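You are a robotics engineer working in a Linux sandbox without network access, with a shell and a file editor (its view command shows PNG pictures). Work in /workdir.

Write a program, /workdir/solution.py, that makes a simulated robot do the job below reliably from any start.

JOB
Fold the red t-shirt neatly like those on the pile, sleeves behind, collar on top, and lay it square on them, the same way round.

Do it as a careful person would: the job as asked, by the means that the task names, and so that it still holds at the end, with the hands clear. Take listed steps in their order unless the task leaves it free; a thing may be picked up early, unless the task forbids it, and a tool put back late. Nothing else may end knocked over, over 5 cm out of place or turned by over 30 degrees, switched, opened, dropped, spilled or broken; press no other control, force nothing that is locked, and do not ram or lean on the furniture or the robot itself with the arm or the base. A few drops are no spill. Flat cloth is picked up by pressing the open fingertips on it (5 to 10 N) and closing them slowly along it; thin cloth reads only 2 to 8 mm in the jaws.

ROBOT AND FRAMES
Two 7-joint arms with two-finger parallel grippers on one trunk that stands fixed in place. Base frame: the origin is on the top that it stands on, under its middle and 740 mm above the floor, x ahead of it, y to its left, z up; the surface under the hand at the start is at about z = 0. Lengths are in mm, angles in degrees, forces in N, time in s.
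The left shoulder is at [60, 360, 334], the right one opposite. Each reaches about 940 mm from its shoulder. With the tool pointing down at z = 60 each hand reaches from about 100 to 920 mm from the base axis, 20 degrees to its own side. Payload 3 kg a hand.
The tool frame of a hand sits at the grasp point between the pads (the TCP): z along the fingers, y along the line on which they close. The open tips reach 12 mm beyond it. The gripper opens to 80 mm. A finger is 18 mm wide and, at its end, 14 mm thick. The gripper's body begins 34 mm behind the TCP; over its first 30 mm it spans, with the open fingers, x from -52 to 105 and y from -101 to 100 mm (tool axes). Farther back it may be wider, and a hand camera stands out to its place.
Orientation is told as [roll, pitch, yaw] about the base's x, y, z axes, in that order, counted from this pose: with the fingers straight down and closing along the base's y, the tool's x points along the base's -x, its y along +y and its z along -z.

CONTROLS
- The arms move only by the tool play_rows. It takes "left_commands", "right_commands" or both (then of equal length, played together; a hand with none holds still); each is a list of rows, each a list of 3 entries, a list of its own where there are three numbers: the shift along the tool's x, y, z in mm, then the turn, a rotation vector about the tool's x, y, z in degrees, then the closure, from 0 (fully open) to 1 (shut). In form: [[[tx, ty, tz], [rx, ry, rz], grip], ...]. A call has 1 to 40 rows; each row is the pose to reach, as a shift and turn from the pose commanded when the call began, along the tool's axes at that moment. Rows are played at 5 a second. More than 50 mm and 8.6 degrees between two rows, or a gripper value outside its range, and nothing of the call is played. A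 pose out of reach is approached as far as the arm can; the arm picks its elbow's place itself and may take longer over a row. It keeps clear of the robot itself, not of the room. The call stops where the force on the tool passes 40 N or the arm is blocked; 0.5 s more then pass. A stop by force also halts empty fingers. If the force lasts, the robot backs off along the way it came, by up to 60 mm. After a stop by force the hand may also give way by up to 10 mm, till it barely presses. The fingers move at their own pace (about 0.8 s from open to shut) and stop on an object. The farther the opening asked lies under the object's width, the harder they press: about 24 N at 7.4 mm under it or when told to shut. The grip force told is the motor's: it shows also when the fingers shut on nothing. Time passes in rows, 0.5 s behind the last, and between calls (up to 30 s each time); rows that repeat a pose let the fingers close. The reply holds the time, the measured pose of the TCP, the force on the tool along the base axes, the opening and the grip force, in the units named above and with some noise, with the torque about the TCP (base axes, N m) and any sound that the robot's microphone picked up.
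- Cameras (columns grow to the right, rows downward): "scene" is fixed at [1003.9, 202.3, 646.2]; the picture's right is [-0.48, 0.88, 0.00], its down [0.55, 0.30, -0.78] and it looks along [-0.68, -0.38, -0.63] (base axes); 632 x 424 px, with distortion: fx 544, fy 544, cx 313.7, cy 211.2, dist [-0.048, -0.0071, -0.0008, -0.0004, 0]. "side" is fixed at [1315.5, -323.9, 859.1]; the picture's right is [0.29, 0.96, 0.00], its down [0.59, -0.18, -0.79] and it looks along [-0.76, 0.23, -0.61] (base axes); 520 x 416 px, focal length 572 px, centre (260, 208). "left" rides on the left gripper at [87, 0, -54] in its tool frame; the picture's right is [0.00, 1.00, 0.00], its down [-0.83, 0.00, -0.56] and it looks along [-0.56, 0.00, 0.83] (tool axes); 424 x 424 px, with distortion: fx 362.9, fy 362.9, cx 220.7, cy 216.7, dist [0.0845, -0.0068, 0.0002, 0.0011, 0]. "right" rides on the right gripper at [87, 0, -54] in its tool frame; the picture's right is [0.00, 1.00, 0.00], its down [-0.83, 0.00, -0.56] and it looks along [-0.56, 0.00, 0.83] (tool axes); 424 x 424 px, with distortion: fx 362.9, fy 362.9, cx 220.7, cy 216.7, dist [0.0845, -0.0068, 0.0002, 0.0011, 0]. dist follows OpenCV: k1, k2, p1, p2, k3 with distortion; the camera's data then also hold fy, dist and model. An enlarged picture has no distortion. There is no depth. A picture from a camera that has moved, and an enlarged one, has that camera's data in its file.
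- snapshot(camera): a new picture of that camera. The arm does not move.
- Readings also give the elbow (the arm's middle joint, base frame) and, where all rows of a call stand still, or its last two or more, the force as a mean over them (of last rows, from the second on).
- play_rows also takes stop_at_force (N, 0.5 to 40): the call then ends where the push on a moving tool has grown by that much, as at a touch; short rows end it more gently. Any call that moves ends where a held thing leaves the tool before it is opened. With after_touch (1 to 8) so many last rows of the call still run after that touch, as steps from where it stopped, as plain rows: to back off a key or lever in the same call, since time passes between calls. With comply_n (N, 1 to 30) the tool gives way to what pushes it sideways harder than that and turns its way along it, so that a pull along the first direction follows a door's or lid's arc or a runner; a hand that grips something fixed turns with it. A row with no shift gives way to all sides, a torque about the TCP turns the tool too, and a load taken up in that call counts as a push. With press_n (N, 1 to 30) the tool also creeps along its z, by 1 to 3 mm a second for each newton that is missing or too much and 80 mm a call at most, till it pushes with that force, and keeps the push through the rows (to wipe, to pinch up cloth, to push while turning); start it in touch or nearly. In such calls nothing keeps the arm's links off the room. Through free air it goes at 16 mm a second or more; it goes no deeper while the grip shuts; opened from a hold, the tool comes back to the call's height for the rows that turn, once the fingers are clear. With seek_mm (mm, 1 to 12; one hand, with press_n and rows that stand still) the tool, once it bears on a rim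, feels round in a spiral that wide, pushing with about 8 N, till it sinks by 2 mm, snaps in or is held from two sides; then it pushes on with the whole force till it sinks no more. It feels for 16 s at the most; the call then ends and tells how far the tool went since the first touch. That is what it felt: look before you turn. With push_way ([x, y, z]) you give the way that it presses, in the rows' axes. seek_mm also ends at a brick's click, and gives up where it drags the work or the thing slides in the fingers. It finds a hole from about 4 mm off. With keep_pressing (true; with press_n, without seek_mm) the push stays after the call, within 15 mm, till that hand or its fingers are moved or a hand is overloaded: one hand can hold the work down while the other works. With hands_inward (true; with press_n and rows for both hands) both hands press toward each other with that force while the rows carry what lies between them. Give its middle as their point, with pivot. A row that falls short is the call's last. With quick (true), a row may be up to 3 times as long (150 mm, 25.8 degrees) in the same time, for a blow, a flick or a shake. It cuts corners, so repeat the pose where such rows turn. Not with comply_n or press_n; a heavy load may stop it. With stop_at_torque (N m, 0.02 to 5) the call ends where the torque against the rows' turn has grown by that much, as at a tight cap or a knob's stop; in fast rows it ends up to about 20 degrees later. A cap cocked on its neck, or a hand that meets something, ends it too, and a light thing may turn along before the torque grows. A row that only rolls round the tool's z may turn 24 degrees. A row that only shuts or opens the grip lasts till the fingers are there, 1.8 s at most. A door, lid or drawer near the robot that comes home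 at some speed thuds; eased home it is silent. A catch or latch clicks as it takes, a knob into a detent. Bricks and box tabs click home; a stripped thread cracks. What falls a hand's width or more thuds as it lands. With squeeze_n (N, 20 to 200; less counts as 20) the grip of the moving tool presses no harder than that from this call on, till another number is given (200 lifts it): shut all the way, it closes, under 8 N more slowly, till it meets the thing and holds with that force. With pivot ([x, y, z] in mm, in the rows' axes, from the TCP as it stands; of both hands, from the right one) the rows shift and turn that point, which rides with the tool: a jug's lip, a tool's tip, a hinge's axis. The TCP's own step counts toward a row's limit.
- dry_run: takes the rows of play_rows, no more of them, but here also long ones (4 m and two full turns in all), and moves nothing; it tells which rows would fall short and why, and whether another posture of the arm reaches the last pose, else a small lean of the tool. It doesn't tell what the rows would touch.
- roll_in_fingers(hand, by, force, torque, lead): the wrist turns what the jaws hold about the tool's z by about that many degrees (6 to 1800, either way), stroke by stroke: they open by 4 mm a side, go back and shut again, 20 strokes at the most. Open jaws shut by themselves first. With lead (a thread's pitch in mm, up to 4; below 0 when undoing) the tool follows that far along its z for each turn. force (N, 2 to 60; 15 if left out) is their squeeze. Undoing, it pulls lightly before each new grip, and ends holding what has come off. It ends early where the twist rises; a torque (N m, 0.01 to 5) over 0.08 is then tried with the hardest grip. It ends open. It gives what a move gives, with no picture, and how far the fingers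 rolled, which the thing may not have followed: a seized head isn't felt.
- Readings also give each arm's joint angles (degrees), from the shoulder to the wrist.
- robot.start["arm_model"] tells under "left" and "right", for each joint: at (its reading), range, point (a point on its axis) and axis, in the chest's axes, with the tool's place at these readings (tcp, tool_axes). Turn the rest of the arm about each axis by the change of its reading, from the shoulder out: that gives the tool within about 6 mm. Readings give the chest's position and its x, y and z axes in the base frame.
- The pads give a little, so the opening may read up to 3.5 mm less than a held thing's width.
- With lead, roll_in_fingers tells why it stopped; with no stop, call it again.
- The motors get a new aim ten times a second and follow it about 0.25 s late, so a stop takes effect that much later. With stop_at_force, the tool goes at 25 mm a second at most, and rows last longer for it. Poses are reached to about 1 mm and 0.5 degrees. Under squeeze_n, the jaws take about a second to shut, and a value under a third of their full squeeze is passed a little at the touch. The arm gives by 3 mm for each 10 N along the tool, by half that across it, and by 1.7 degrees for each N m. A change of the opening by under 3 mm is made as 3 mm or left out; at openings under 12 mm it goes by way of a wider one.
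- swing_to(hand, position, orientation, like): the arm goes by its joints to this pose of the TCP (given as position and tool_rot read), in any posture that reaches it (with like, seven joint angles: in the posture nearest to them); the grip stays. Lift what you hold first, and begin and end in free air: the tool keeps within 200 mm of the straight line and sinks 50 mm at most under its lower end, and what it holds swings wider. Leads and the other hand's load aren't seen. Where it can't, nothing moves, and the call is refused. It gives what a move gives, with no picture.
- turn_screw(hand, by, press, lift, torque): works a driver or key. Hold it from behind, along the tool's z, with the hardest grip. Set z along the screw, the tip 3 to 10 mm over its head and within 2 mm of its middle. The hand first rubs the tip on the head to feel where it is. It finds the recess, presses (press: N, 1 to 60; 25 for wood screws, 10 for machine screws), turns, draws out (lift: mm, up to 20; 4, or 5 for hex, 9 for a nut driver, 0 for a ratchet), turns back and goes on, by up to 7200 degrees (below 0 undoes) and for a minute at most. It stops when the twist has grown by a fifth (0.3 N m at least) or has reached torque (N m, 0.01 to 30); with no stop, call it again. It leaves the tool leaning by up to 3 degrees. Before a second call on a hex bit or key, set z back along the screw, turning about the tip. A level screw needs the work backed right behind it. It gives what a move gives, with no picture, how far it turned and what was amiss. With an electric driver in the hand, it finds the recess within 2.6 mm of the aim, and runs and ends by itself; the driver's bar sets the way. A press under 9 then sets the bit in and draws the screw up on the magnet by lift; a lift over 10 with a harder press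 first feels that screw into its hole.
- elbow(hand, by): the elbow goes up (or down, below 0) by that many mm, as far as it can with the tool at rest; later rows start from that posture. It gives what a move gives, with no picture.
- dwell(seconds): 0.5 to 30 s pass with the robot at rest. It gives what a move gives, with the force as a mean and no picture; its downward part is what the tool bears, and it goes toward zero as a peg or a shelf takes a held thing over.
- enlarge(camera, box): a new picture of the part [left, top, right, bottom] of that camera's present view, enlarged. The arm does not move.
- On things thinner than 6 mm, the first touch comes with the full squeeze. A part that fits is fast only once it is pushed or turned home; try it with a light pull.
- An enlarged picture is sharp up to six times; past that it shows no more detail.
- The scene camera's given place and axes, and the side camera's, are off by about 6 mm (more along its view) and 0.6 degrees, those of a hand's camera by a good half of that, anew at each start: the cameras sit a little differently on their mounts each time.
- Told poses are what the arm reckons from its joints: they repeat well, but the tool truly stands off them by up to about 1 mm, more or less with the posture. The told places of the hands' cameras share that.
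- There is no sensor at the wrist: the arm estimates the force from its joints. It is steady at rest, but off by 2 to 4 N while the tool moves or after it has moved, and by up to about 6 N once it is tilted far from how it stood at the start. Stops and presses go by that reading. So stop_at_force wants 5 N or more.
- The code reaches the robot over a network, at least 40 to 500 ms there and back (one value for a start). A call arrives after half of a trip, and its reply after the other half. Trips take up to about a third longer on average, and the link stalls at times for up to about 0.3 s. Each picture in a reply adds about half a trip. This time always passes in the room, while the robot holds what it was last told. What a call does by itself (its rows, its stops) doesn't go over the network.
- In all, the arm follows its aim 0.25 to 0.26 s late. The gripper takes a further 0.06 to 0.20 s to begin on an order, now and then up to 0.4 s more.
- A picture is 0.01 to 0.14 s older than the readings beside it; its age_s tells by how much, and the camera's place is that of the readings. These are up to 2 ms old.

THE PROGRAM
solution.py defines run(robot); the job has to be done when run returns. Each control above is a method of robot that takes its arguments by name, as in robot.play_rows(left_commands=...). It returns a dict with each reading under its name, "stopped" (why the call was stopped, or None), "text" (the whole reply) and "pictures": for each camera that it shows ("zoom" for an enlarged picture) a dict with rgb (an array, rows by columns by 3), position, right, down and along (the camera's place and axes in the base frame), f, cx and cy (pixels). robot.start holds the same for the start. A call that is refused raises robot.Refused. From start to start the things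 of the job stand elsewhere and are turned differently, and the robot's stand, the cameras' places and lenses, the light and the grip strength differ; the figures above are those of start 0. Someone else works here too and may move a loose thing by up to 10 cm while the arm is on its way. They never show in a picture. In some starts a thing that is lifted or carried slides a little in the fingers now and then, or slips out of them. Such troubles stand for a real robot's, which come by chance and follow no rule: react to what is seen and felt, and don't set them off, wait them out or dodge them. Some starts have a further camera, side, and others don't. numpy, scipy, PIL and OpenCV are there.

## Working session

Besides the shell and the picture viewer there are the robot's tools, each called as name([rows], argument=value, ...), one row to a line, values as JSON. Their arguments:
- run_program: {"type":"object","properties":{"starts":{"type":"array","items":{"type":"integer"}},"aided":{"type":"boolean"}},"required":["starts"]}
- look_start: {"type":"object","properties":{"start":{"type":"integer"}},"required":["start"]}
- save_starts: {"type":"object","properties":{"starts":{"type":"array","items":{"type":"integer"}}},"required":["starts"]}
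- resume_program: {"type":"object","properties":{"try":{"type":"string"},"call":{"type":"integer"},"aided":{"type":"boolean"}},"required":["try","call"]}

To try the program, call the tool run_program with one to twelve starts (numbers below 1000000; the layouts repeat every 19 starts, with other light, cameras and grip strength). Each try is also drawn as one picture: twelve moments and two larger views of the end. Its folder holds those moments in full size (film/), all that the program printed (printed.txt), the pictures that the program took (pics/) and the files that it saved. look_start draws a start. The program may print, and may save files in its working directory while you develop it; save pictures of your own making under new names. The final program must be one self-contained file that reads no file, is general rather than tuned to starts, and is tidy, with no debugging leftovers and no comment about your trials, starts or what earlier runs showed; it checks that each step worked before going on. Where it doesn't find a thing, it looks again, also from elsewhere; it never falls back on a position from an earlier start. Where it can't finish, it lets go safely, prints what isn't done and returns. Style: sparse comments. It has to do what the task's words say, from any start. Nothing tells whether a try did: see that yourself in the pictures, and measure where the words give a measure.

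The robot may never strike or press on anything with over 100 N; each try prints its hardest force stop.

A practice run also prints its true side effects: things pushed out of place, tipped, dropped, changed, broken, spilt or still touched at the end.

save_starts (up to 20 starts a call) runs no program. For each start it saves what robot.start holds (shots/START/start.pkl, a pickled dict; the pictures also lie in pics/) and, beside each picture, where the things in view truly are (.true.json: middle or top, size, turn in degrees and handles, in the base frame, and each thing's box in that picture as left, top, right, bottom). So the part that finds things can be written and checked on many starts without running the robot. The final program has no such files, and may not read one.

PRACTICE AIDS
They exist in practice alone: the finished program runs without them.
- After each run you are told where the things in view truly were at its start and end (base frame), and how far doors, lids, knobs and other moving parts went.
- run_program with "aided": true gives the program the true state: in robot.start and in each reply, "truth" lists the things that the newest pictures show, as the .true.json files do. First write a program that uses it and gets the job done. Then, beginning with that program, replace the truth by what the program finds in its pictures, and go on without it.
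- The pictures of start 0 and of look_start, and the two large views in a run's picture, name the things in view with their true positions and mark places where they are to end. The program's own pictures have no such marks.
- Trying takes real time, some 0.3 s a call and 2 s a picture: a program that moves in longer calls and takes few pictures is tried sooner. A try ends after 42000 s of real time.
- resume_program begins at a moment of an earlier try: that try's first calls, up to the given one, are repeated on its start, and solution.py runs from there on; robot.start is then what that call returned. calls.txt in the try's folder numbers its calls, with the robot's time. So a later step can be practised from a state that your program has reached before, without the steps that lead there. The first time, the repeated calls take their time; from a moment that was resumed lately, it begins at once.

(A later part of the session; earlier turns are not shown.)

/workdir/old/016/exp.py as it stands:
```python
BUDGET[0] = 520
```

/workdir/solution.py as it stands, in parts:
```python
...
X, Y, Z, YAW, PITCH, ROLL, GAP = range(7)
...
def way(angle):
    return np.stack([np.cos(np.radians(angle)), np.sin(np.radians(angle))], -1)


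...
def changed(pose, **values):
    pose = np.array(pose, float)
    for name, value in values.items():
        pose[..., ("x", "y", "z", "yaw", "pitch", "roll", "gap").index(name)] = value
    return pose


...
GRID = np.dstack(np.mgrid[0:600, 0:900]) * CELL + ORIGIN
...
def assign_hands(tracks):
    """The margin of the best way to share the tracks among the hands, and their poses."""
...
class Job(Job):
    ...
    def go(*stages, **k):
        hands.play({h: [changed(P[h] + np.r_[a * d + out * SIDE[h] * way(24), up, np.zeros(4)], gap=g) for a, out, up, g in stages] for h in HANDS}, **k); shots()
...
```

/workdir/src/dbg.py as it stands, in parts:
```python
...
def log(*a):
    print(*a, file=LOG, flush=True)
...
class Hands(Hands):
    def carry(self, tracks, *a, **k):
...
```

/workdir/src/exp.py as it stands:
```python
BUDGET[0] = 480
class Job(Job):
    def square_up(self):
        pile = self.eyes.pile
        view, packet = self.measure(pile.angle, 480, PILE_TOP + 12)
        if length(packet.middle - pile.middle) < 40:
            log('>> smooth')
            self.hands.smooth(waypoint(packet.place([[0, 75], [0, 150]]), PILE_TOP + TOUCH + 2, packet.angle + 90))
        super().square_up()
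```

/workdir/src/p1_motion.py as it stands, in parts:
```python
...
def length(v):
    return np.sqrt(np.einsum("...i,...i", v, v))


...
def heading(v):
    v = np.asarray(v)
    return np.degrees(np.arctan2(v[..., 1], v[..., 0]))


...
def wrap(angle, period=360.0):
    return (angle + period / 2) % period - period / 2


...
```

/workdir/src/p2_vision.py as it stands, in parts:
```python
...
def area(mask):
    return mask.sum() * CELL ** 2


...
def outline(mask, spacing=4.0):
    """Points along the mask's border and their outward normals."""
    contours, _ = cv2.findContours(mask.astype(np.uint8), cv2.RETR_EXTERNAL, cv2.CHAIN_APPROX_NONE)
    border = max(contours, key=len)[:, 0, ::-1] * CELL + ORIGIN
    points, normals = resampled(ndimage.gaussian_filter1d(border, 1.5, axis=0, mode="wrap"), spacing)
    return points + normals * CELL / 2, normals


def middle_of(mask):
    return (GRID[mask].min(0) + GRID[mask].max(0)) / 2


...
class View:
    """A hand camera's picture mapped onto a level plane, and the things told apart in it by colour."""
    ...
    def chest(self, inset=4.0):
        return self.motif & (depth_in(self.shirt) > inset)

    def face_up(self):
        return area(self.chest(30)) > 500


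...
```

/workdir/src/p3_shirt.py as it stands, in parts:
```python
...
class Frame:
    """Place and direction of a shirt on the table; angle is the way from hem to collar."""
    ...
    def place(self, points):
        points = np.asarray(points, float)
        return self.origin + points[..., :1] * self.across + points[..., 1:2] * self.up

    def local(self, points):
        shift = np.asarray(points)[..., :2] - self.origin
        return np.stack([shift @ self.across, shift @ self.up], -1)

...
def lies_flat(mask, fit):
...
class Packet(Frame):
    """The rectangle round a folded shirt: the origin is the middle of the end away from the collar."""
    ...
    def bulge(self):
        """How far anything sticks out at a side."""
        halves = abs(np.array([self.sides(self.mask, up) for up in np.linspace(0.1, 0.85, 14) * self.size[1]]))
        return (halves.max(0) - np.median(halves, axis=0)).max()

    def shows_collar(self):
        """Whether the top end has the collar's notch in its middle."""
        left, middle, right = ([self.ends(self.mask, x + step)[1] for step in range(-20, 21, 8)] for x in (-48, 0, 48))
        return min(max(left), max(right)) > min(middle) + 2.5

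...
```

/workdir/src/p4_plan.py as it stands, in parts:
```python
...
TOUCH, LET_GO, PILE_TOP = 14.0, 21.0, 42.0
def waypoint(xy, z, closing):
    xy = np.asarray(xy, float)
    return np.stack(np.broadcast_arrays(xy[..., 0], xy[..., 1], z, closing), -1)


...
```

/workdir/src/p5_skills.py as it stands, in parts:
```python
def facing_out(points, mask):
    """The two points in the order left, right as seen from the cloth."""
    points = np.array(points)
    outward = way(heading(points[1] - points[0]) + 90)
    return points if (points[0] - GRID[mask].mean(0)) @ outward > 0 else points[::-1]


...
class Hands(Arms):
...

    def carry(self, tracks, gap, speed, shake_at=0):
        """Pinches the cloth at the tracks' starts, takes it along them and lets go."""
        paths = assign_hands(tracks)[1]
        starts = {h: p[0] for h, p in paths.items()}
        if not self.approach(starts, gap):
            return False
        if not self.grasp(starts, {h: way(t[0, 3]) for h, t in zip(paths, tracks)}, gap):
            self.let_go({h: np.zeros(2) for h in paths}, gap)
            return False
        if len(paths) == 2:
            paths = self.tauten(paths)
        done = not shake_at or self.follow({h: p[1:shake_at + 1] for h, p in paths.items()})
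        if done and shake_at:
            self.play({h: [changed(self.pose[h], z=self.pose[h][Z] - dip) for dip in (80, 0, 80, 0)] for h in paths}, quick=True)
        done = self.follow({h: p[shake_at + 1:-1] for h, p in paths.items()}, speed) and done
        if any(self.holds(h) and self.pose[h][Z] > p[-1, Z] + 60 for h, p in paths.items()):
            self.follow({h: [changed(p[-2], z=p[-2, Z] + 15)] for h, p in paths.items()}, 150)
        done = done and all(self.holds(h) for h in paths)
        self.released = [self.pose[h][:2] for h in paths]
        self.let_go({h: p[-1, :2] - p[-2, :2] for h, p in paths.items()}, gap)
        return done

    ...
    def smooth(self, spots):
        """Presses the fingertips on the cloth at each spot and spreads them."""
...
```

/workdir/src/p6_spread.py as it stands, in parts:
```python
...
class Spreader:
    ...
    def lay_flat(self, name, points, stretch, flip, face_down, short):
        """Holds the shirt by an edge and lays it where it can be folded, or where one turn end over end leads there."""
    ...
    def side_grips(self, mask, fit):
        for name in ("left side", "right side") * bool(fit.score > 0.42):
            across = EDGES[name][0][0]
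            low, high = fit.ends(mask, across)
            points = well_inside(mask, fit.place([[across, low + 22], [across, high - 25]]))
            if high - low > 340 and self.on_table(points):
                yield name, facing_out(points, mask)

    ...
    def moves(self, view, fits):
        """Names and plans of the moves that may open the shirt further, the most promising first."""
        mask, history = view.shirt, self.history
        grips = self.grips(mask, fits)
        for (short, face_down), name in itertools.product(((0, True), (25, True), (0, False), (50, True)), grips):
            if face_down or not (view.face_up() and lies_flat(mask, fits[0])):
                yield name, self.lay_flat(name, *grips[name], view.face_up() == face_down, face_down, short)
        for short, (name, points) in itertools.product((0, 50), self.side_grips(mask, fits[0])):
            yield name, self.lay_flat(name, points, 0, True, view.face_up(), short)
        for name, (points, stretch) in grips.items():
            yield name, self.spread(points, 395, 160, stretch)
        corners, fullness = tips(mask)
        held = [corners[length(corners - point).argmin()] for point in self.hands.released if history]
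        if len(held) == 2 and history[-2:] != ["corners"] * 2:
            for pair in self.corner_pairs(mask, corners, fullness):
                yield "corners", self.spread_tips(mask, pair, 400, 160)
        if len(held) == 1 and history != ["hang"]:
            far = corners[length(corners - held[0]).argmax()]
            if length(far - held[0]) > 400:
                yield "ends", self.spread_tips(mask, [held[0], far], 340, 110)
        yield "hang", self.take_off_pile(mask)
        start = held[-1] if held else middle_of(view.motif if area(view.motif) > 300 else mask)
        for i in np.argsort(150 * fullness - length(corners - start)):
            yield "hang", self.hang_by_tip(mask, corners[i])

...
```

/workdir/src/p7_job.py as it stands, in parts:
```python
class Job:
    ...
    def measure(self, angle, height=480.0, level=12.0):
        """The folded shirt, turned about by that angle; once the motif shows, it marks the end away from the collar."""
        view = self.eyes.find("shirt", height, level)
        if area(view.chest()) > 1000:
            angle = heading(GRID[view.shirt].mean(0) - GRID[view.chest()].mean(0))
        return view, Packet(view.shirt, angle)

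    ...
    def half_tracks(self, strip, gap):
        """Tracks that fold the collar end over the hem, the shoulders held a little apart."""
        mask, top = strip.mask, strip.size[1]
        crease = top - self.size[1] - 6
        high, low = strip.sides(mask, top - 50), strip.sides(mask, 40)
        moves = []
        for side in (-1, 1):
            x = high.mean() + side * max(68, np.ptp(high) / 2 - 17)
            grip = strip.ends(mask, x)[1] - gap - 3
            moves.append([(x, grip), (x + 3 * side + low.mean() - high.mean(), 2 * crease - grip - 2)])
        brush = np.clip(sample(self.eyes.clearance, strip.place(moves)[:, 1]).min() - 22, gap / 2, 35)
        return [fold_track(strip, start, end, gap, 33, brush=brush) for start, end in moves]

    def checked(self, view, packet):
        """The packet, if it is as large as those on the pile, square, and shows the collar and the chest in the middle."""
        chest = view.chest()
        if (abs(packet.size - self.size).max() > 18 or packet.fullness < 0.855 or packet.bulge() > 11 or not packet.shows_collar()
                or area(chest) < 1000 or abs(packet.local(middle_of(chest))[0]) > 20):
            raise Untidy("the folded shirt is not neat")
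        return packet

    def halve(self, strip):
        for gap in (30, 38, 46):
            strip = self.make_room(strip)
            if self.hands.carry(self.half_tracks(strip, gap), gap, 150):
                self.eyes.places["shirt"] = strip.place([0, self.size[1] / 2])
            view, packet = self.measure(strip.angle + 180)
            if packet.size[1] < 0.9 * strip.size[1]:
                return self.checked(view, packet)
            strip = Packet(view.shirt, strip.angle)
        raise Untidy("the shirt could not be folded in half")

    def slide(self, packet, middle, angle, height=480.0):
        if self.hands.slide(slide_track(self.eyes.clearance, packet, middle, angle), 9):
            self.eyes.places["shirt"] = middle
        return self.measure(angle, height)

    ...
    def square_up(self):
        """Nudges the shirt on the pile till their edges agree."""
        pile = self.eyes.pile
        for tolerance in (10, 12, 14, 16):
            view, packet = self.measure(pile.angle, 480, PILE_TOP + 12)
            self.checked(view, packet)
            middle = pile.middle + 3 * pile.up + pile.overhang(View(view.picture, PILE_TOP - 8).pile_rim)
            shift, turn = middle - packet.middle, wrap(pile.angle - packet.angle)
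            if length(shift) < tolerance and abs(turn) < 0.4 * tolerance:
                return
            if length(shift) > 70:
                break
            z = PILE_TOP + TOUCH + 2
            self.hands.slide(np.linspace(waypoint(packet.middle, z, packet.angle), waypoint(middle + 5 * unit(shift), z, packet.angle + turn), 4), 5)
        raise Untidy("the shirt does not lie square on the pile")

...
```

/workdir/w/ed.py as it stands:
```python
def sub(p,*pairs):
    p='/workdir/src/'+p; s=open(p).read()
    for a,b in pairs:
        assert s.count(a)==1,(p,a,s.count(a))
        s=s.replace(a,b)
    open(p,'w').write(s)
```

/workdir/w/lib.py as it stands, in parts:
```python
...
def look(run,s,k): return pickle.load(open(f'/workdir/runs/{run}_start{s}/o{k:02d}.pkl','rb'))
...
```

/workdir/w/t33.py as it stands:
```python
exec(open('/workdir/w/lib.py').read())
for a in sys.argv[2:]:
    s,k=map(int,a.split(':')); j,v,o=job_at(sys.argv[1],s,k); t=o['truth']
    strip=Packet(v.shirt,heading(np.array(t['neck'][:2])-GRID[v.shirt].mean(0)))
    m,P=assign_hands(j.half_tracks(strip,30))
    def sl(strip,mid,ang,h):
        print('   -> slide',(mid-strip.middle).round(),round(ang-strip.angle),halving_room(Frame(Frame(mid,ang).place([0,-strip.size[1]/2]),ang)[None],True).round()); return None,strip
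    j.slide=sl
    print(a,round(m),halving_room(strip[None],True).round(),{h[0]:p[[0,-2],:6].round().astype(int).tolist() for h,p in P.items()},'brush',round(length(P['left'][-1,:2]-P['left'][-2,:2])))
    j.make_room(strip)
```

View /workdir/w/a.jpg

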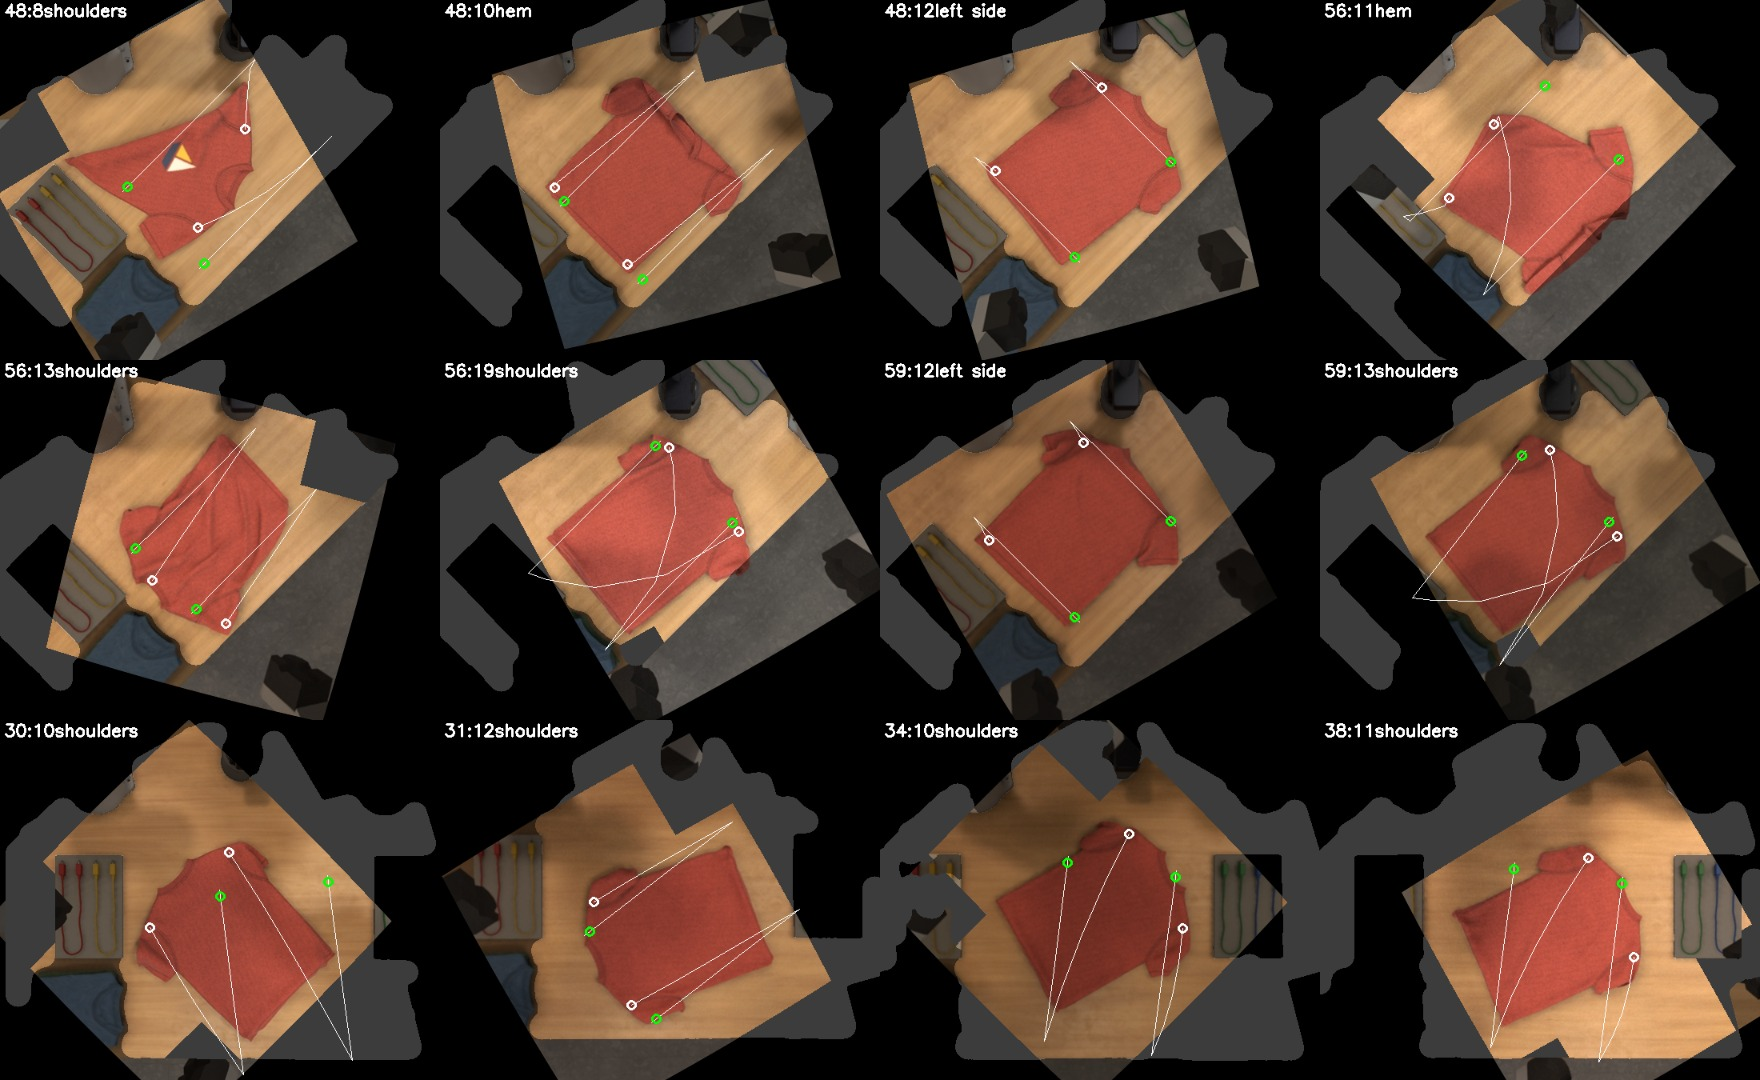

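```bash
cd /workdir && python3 - <<'EOF'
exec(open('w/ed.py').read())
sub('p6_spread.py',
('''        mask, history = view.shirt, self.history
        grips = self.grips(mask, fits)
        for (short, face_down), name in itertools.product(((0, True), (25, True), (0, False), (50, True)), grips):
            if face_down or not (view.face_up() and lies_flat(mask, fits[0])):
                yield name, self.lay_flat(name, *grips[name], view.face_up() == face_down, face_down, short)
        for short, (name, points) in itertools.product((0, 50), self.side_grips(mask, fits[0])):
            yield name, self.lay_flat(name, points, 0, True, view.face_up(), short)
''','''        mask, face_up, history = view.shirt, view.face_up(), self.history
        grips, sides = self.grips(mask, fits), dict(self.side_grips(mask, fits[0]))
        for edges, face_down, short in ((grips, True, 0), (grips, True, 25), (sides, face_up, 0),
                                        (grips, False, 0), (grips, True, 50), (sides, face_up, 50)):
            if face_down or not (face_up and lies_flat(mask, fits[0])):
                for name, grip in edges.items():
                    yield name, self.lay_flat(name, *grip, face_up == face_down, face_down, short)
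'''),
("yield name, facing_out(points, mask)","yield name, (facing_out(points, mask), 0)"))
sub('p7_job.py',
("strip.sides(mask, top - 50), strip","strip.sides(mask, top - 40), strip"),
("max(68, np.ptp(high) / 2 - 17)","max(70, np.ptp(high) / 2 - 11)"),
('''        """Nudges the shirt on the pile till their edges agree."""
        pile = self.eyes.pile
''','''        """Smooths the shirt on the pile and nudges it till their edges agree."""
        pile, z = self.eyes.pile, PILE_TOP + TOUCH + 2
        packet = self.measure(pile.angle, 480, PILE_TOP + 12)[1]
        if length(packet.middle - pile.middle) < 40:
            self.hands.smooth(waypoint(packet.place([[0, 75], [0, 150]]), z, packet.angle + 90))
'''),
('''            z = PILE_TOP + TOUCH + 2
            self.hands.slide(np.lin''','''            self.hands.slide(np.lin'''))
EOF
python3 - <<'EOF'
exec(open('/workdir/w/lib.py').read())
for run,s in (('017',31),('017',34),('017',35),('017',38),('017',41)):
    f=sorted(glob.glob(f'/workdir/runs/{run}_start{s}/o*.pkl'))[-1]; o=pickle.load(open(f,'rb')); v=View(o['pic'],o['level']); p=Packet(v.shirt,90)
    print(s,p.size.round(),p.middle.round(),round(p.angle),area(v.chest()),{k:x for k,x in o['truth'].items() if k not in('name','box','boxes')})
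print([t for t in o['all'] if 'blue t' in t['name']])
for s,ks in ((42,(15,17,19,20,21,22)),(33,(14,23)),(44,(16,))):
  for k in ks:
    o=look('017',s,k); v=View(o['pic'],o['level'])
    if area(v.chest())>100:
        p=Packet(v.shirt,heading(GRID[v.shirt].mean(0) - GRID[v.chest()].mean(0))); print(s,k,o['level'],p.size.round(),round(p.fullness,3),round(p.bulge()),p.shows_collar(),area(v.chest()),p.local(middle_of(v.chest())).round())
EOF
```

```text
31 [190. 223.] [ 569. -463.] 95 2608.0 {'centre': [565.0, -472.0, 54.0], 'corners': [[662.0, -558.0, 49.0], [639.0, -355.0, 71.0], [467.0, -371.0, 48.0], [483.0, -572.0, 54.0]], 'top_z': 77.0, 'own_corners': [[542.0, -398.0, 54.0], [624.0, -377.0, 52.0], [594.0, -479.0, 47.0], [502.0, -462.0, 58.0]], 'lies_open': 0.27, 'neck': [562.0, -358.0, 43.0]}
34 [190. 214.] [ 623. -489.] 89 1916.0 {'centre': [626.0, -500.0, 55.0], 'corners': [[714.0, -596.0, 50.0], [714.0, -395.0, 70.0], [539.0, -400.0, 60.0], [545.0, -592.0, 54.0]], 'top_z': 78.0, 'own_corners': [[616.0, -405.0, 52.0], [651.0, -406.0, 52.0], [685.0, -519.0, 55.0], [536.0, -498.0, 46.0]], 'lies_open': 0.25, 'neck': [629.0, -395.0, 48.0]}
35 [195. 222.] [ 622. -354.] 89 2560.0 {'centre': [617.0, -362.0, 54.0], 'corners': [[710.0, -257.0, 60.0], [529.0, -255.0, 56.0], [531.0, -455.0, 58.0], [709.0, -456.0, 58.0]], 'top_z': 77.0, 'own_corners': [[578.0, -261.0, 49.0], [685.0, -279.0, 50.0], [665.0, -367.0, 50.0], [524.0, -373.0, 53.0]], 'lies_open': 0.28, 'neck': [621.0, -254.0, 45.0]}
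38 [187. 217.] [ 618. -440.] 90 2580.0 {'centre': [614.0, -446.0, 54.0], 'corners': [[699.0, -542.0, 55.0], [708.0, -345.0, 61.0], [523.0, -348.0, 63.0], [531.0, -548.0, 61.0]], 'top_z': 79.0, 'own_corners': [[589.0, -364.0, 51.0], [652.0, -348.0, 51.0], [692.0, -436.0, 57.0], [557.0, -435.0, 50.0]], 'lies_open': 0.26, 'neck': [627.0, -342.0, 47.0]}
41 [197. 231.] [ 574. -443.] 90 2588.0 {'centre': [572.0, -452.0, 55.0], 'corners': [[658.0, -550.0, 55.0], [674.0, -343.0, 57.0], [487.0, -337.0, 56.0], [480.0, -549.0, 54.0]], 'top_z': 81.0, 'own_corners': [[552.0, -382.0, 55.0], [592.0, -391.0, 52.0], [623.0, -456.0, 52.0], [520.0, -399.0, 50.0]], 'lies_open': 0.29, 'neck': [579.0, -341.0, 43.0]}
[{'name': 'folded blue t-shirt', 'centre': [568.0, -447.0, 31.0], 'size': [189.0, 229.0, 21.0], 'yaw': 1.0, 'tilt': 0, 'foot_top_z': [21.0, 42.0]}]
42 15 12.0 [189. 221.] 0.92 2 True 2212.0 [ 2. 29.]
42 17 12.0 [192. 217.] 0.914 2 True 1904.0 [ 2. 42.]
42 19 54.0 [185. 216.] 0.894 4 True 984.0 [ 2. 37.]
42 20 54.0 [194. 215.] 0.885 6 True 1180.0 [ 1. 38.]
42 21 54.0 [201. 215.] 0.878 5 True 1316.0 [ 0. 40.]
42 22 54.0 [209. 213.] 0.876 6 True 1448.0 [-1. 40.]
33 14 12.0 [209. 231.] 0.888 4 True 2804.0 [-4. 46.]
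33 23 12.0 [206. 231.] 0.917 2 True 3180.0 [-7. 48.]
44 16 12.0 [205. 206.] 0.871 18 False 2792.0 [12. 35.]
```

```bash
cd /workdir && cat w/close.py; python3 w/close.py 017 170 340 5 42:14 42:15 42:17 42:19 42:22 42:s15 42:s19 42:s22 34:22 35:24
```

```text
# close.py RUN half size cols s:k s:k ...
exec(open('/workdir/w/lib.py').read())
run,half,size,cols=sys.argv[1],*map(int,sys.argv[2:5]); T=[]
for a in sys.argv[5:]:
    if '/' in a: run,a=a.split('/')
    s,k=a.split(':')
    d=glob.glob(f'/workdir/runs/{run}_*start{s}')[0] if s else glob.glob(f'/workdir/runs/{run}_*')[0]
    if k[0]=='s':
        f=sorted(glob.glob(f'{d}/{k}*.jpg')); im=cv2.resize(cv2.imread(f[0]),(size,size),interpolation=cv2.INTER_AREA) if f else np.zeros((size,size,3),np.uint8)
    else:
        o=pickle.load(open(f'{d}/o{int(k):02d}.pkl','rb')); v=View(o['pic'],o['level']); c=middle_of(v.shirt)
        im=ortho([o['pic']],(np.dstack(np.mgrid[0:size,0:size])/size-.5)*2*half+c,o['level'])
        im=np.clip(im*(185/np.median(v.rgb[v.shirt][:,0])),0,255).astype(np.uint8)
    cv2.putText(im,f'{run} {a}',(5,16),0,.5,(0,0,0),2); T.append(im)
tile(T,cols)
```

View /workdir/w/a.jpg

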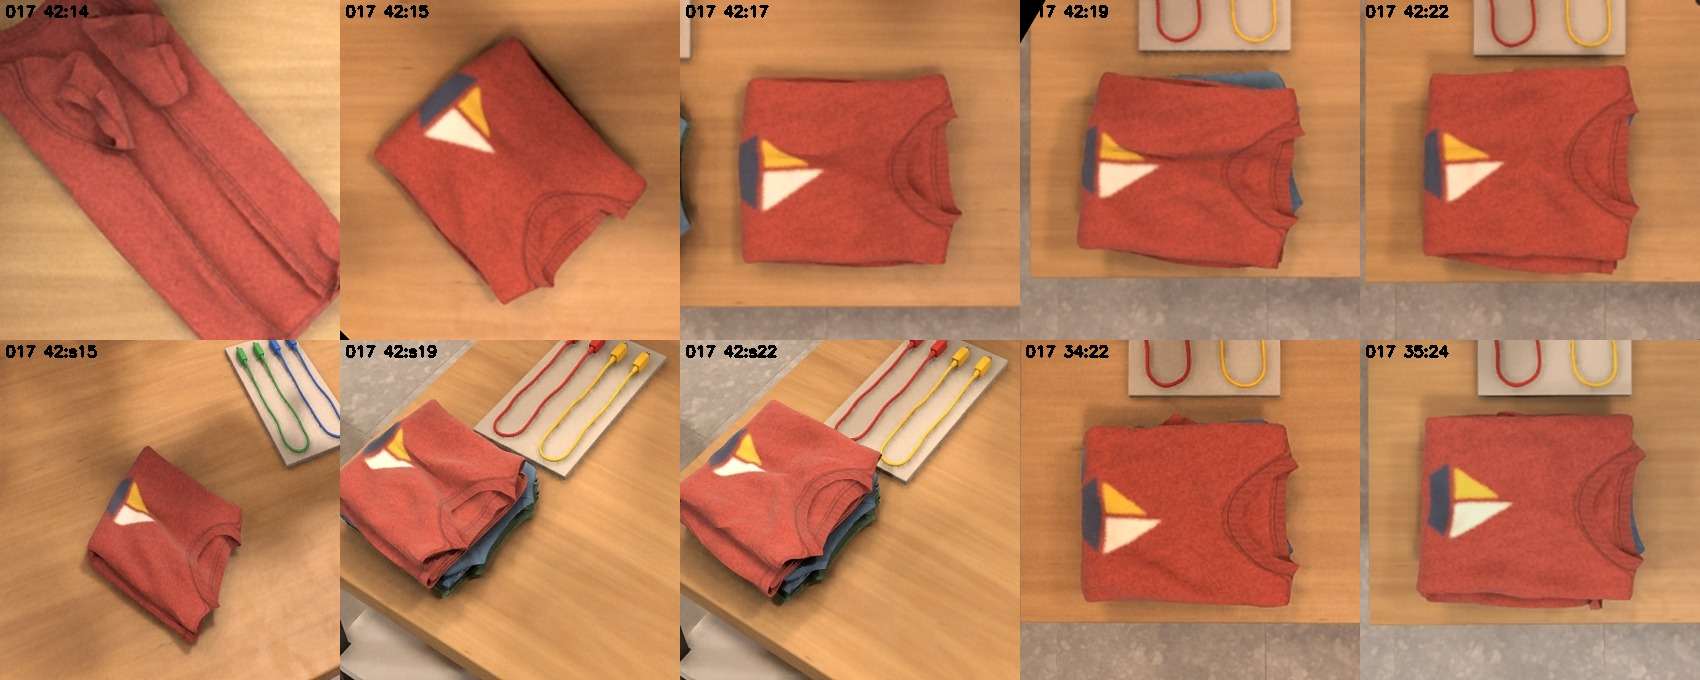

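```bash
cd /workdir && cat > w/land.py <<'EOF'
exec(open('/workdir/w/lib.py').read())
for run in sys.argv[1:]:
  for d in sorted(glob.glob(f'/workdir/runs/{run}_*')):
    s=d.split('start')[1]; pile=None; prev=None
    for f in sorted(glob.glob(d+'/v*.jpg')):
        k=int(f.split('/v')[1][:2]); o=look(run,s,k)
        if 'pile' in f and k>6: pile=Packet(View(o['pic'],o['level']).pile)
        if 'stack' in f or o['level']>50:
            v=View(o['pic'],o['level']); p=Packet(v.shirt,pile.angle); F=Frame(pile.middle,pile.angle)
            if 'stack' in f: print(s,k,'before',F.local(p.middle).round(),round(wrap(p.angle-pile.angle)),p.size.round()); continue
            b=[t for t in o['all'] or [] if 'blue t' in t['name']]
            B=Frame(b[0]['centre'][:2],b[0]['yaw']+90) if b else F
            e=B.local(outline(v.shirt)[0]); 
            print('     ',k,'mid',F.local(p.middle).round(),'turn',round(wrap(p.angle-pile.angle)),p.size.round(),'edges out',(np.r_[-e.min(0),e.max(0)]-[94.5,114.5]*2).round()[[0,2,1,3]],'true pile' if b else '',F.local(B.origin).round(),round(wrap(B.angle-F.angle)),'full',round(p.fullness,2))
EOF
python3 w/land.py 016 017
```

```text
20 17 before [ -5. 228.] 4 [190. 156.]
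      18 mid [-4.  7.] turn 3 [190. 227.] edges out [11. -1. -3.  5.] true pile [2. 3.] -1 full 0.94
24 32 before [  8. 222.] -7 [167. 157.]
      33 mid [4. 4.] turn -2 [179. 227.] edges out [-7. -2. -3.  4.] true pile [1. 1.] 0 full 0.89
26 21 before [  5. 232.] -7 [172. 175.]
      22 mid [8. 6.] turn -2 [171. 232.] edges out [-14.  -2.   1.   4.] true pile [2. 5.] 0 full 0.93
27 15 before [  2. 216.] -8 [175. 134.]
      16 mid [-1. 11.] turn 1 [178. 221.] edges out [ -3.  -9. -13.   6.] true pile [3. 1.] 0 full 0.89
28 25 before [ -1. 212.] 5 [171. 121.]
      26 mid [ 6. 10.] turn -3 [174. 223.] edges out [ -9.  -7. -11.   8.] true pile [2. 1.] 0 full 0.9
32 18 before [ -1. 211.] -10 [170. 137.]
      19 mid [-3.  4.] turn 1 [188. 223.] edges out [ 5. -5. -5. -2.] true pile [1. 2.] 0 full 0.89
36 23 before [  2. 226.] -7 [170. 172.]
      24 mid [2. 1.] turn -3 [179. 215.] edges out [-6. -4. -3. -8.] true pile [1. 2.] -1 full 0.92
40 23 before [  5. 217.] 6 [182. 103.]
      24 mid [9. 8.] turn -6 [183. 222.] edges out [ -8.  13. -24.  19.] true pile [ -0. -14.] 0 full 0.9
      25 mid [6. 4.] turn -5 [187. 218.] edges out [ -4.  10. -23.  11.] true pile [ -0. -14.] 0 full 0.92
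      26 mid [6. 4.] turn -4 [187. 217.] edges out [ -5.   9. -23.  11.] true pile [ -0. -14.] 0 full 0.92
31 19 before [ -1. 222.] 0 [179. 143.]
      20 mid [-2.  8.] turn 4 [188. 224.] edges out [ 7. -7. -4.  1.] true pile [1. 4.] 0 full 0.9
      21 mid [-2.  9.] turn 4 [190. 223.] edges out [ 7. -5. -6.  3.] true pile [1. 4.] 0 full 0.91
34 19 before [  4. 217.] -1 [176. 137.]
      20 mid [ 4. 10.] turn -5 [184. 220.] edges out [ -5.   9. -10.   4.] true pile [1. 0.] 0 full 0.87
      21 mid [5. 9.] turn -4 [191. 218.] edges out [ -3.  13. -11.   4.] true pile [1. 0.] 0 full 0.88
      22 mid [3. 7.] turn -2 [190. 214.] edges out [ -1.   7. -11.  -1.] true pile [1. 0.] 0 full 0.89
35 21 before [  4. 232.] -5 [186. 164.]
      22 mid [  9. -10.] turn -5 [186. 222.] edges out [ -9.   9.  13. -12.] true pile [1. 2.] 0 full 0.92
      23 mid [ 6. -9.] turn -3 [192. 222.] edges out [ -3.   9.  11. -13.] true pile [1. 2.] 0 full 0.92
      24 mid [ 4. -5.] turn -3 [195. 222.] edges out [ 1.  9.  7. -8.] true pile [1. 2.] 0 full 0.91
38 28 before [ -0. 219.] -1 [176. 137.]
      29 mid [-1.  7.] turn -1 [178. 220.] edges out [-4. -4. -9.  1.] true pile [-1.  3.] 0 full 0.92
      30 mid [-1.  9.] turn 0 [187. 217.] edges out [ -1.  -1. -13.   1.] true pile [-1.  3.] 0 full 0.92
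41 26 before [  1. 220.] 0 [190. 129.]
      27 mid [8. 4.] turn -1 [192. 236.] edges out [-6. 10.  3.  5.] true pile [1. 4.] 0 full 0.9
      28 mid [8. 7.] turn -1 [197. 231.] edges out [-2. 12. -2.  5.] true pile [1. 4.] 0 full 0.91
42 18 before [ -2. 218.] -2 [180. 135.]
      19 mid [14. -1.] turn -7 [185. 216.] edges out [-7. 15.  5. -8.] true pile [1. 2.] 0 full 0.89
      20 mid [11. -1.] turn -7 [194. 215.] edges out [-4. 22.  5. -8.] true pile [1. 2.] 0 full 0.88
      21 mid [8. 1.] turn -5 [201. 215.] edges out [-4. 15.  0. -7.] true pile [1. 2.] 0 full 0.88
      22 mid [5. 3.] turn -3 [209. 213.] edges out [ 3. 15. -5. -8.] true pile [1. 2.] 0 full 0.88
```

```bash
cd /workdir && python3 - <<'EOF'
exec(open('w/ed.py').read())
sub('p7_job.py',
('''        for tolerance in (10, 12, 14, 16):''','''        for tolerance in (18, 19, 20, 22):'''),
('''            if length(shift) < tolerance and abs(turn) < 0.4 * tolerance:
''','''            border = Frame(middle, pile.angle).local(outline(packet.mask)[0])
            if abs([-border.min(0), border.max(0)] - self.size / 2).max() < tolerance and abs(turn) < 8:
'''),
("pile.middle + 3 * pile.up","pile.middle + 2 * pile.up"),
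("if length(packet.middle - pile.middle) < 40:","if length(packet.middle - pile.middle) < 40 and packet.size[0] < self.size[0] + 11:"),
("crease = top - self.size[1] - 6","crease = top - self.size[1] - 10"),
("abs(packet.size - self.size).max() > 18 or","abs(packet.size - self.size - 2).max() > 19 or"),
("or area(chest) < 1000 or","or area(chest) < 600 or"),
("if area(view.chest()) > 1000:","if area(view.chest()) > 800:"),
("self.half_tracks(strip, gap), gap, 150)","self.half_tracks(strip, gap), gap, 150, dig=4)"))
sub('p5_skills.py',
('''    def carry(self, tracks, gap, speed, shake_at=0):
        """Pinches the cloth at the tracks' starts, takes it along them and lets go."""
        paths = assign_hands(tracks)[1]
        starts = {h: p[0] for h, p in paths.items()}
''','''    def carry(self, tracks, gap, speed, shake_at=0, dig=0):
        """Pinches the cloth at the tracks' starts, takes it along them and lets go; dig tips the outer fingers down."""
        paths = assign_hands(tracks)[1]
        inwards = {h: way(t[0, 3]) for h, t in zip(paths, tracks)}
        starts = {h: changed(p[0], roll=dig * way(p[0, YAW] + 90) @ inwards[h]) for h, p in paths.items()}
'''),
("self.grasp(starts, {h: way(t[0, 3]) for h, t in zip(paths, tracks)}, gap)","self.grasp(starts, inwards, gap)"))
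open('src/exp.py','w').write('''BUDGET[0] = 520
NUMBER = int((re.findall(r'start(\\d+)', os.getcwd()) or [0])[-1])
log('cwd', os.getcwd())
class Hands(Hands):
    def grasp(self, poses, inwards, gap):
        if sys._getframe(1).f_locals['dig']:
            if NUMBER % 2: poses = {h: changed(p, roll=0) for h, p in poses.items()}
            ok = super().grasp(poses, inwards, gap)
            log('   halfgrip', [round(float(p[ROLL])) for p in poses.values()], [self.reading[h + '_grip_width'] for h in poses])
            return ok
        return super().grasp(poses, inwards, gap)
''')
EOF
cat src/p*.py src/dbg.py src/exp.py > solution.py; cat w/mock.py | head -40; cd /tmp && timeout 500 python3 /workdir/w/mock.py 0 2>&1 | tail -5; cd /workdir; python3 w/t33.py 017 35:17 42:14 31:14; python3 w/t24.py 017 56:19 59:13; ls runs/017_start38 | head -5
```

```text
# kinematic stand-in for the robot: catches crashes and refused rows only.  usage: mock.py START [layout]
import os,pickle,json,sys,glob,numpy as np,cv2,shutil
S=int(sys.argv[1]); d=f"/tmp/{os.environ.get('RUN','000')}_start{S}"; shutil.rmtree(d,ignore_errors=True); os.makedirs(d); os.chdir(d)
G={}; exec(compile(open('/workdir/solution.py').read(),'/workdir/solution.py','exec'),G)
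from scipy.spatial.transform import Rotation as Ro
H={'__name__':'x'}; exec(open('/workdir/w/tplan.py').read(),H)
free=H['freemap'](np.array([0,0]),0); F=G['Frame']([245,0],0); PT=G['PATTERN']; PL=G['Frame']([618,-560],90)
fold=np.array([[-88,0],[88,0],[88,200],[52,222],[20,208],[-20,208],[-52,222],[-88,200]])
stages=[(0,4),(0,5),(6,6),(4,8),(0,7),F.place(PT),F.place(np.minimum(PT,[90,999])),F.place(np.clip(PT,[-90,0],[90,999])),F.place(fold)]+[F.place(fold)]*(len(sys.argv)>2)+[PL.place(fold)]
class R:
    Refused=RuntimeError
    def __init__(s):
        s.start=pickle.load(open('/workdir/shots/0/start.pkl','rb')); s.r=dict(s.start); s.k=0; s.r['pictures']={}; s.r['text']='clock'
    def play_rows(s,**kw):
        for h in('left','right'):
            rows=kw.get(h+'_commands')
            if not rows: continue
            json.dumps(kw); assert len(rows)<=40
            P=np.array([[0,0,0]]+[r[0] for r in rows]); Q=Ro.from_rotvec([[0,0,0]]+[r[1] for r in rows],degrees=True)
            k=3 if kw.get('quick') else 1
            assert np.linalg.norm(np.diff(P,axis=0),axis=1).max()<=50*k and np.degrees((Q[:-1].inv()*Q[1:]).magnitude()).max()<=8.6*k
            R0=Ro.from_euler('xyz',s.r[h+'_tool_rot'],degrees=True).as_matrix()*[-1,1,-1]
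            s.r[h+'_position']=(s.r[h+'_position']+R0@P[-1]).round(1).tolist()
            if 'press_n' in kw: s.r[h+'_position'][2]-=8
            s.r[h+'_tool_rot']=Ro.from_matrix(R0@Q[-1].as_matrix()*[-1,1,-1]).as_euler('xyz',degrees=True).tolist()
            s.r[h+'_grip_width']=max(3,80*(1-rows[-1][2])); s.r[h+'_ft_force']=[0,0,kw.get('press_n',0)]; n=len(rows)
            s.r[h+'_elbow']=G['arm_model'](h,np.array([*s.r[h+'_position'],*s.r[h+'_tool_rot'][::-1],0]))[0][0].tolist()
        s.k+=7<=kw.get('press_n',0)<8.5
        if kw.get('press_n')==9 and np.linalg.norm(P[-1])>100: stages[8]=G['Frame'](PL.place([0,272]),90).place(fold)
        s.r['clock']=round(s.r['clock']+0.7+n/5,1); return dict(s.r)
    def snapshot(s,camera):
        h=camera if camera in('left','right') else 'left'; R0=Ro.from_euler('xyz',s.r[h+'_tool_rot'],degrees=True).as_matrix()*[-1,1,-1]
        p=dict(position=s.r[h+'_position']+R0@[87,0,-54],right=R0@[0,1,0],down=R0@[-.828,0,-.561],along=R0@[-.561,0,.828],f=363.,cx=212.,cy=212.)
        im=np.where(free[...,None],[200,150,100],[150,140,130]).astype(np.uint8)
        cv2.fillPoly(im,[H['px'](PL.place(fold))],(100,130,160))
        st=stages[min(s.k,len(stages)-1)]
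        if isinstance(st,tuple):
            v=H['View'](H['look']('005',*st)['pic']); im[v.shirt]=v.rgb[v.shirt]
        else: cv2.fillPoly(im,[H['px'](st)],(170,70,60))
        if s.k>=8: cv2.circle(im,tuple(map(int,H['px'](0.6*st[:2].mean(0)+0.4*st.mean(0)))),14,(230,225,215),-1)
   measured [617, -450] 90 [176, 222] 0.96 bulge 0 True 2436.0 [[-87, 87], [-87, 87], [-87, 87], [-87, 87]]
== look 20 shirt call125 t290
   measured [618, -449] 90 [178, 220] 0.958 bulge 0 True 2392.0 [[-88, 88], [-88, 88], [-88, 88], [-88, 88]]
DONE
 #128 travel n14 R22 t293.2 l[430, 500] z260.0 w80.0 F0 r[430, -500] z260.0 w80.0 F0 
35:17 18 [10.] {'l': [[605, 111, 14, -75, -4, 0], [222, 17, 33, -72, -4, 12]], 'r': [[643, -29, 14, 105, -4, 0], [259, -130, 33, 105, 4, 6]]} brush 35
42:14 18 [-78.] {'r': [[358, -188, 14, 135, -8, 0], [655, 66, 33, 132, -4, 0]], 'l': [[248, -69, 14, -48, -4, 0], [544, 192, 33, -48, -4, 0]]} brush 35
   -> slide [0. 0.] -24 [-6.]
31:14 13 [-24.] {'l': [[564, -163, 14, -160, -11, 0], [428, 210, 33, -160, -14, 0]], 'r': [[419, -213, 14, 20, -1, 0], [279, 154, 33, 17, -4, 12]]} brush 35
   -> slide [ 0. 25.] 24 [20.]
56:19 flat True up False 130 0.66 sd0- hd0- sd25- hd25- lFu0+ left side 14 {'r': [[348, -298, 14, -50, 18], [545, -133, 21, -45, 0]], 'l': [[126, -32, 14, -50, 19], [300, 112, 21, -45, 2]]} 22
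59:13 flat True up False 128 0.66 sd0- hd0- sd25- hd25- lFu0+ left side 14 {'r': [[344, -302, 14, -52, 20], [561, -133, 21, -45, 0]], 'l': [[132, -28, 14, -52, 19], [316, 112, 21, -45, 2]]} 23
calls.txt
film
film.png
full.jsonl
log.txt
```

```bash
cd /workdir && mkdir -p old/025 && cp src/* old/025/
```

```text
(no output)
```

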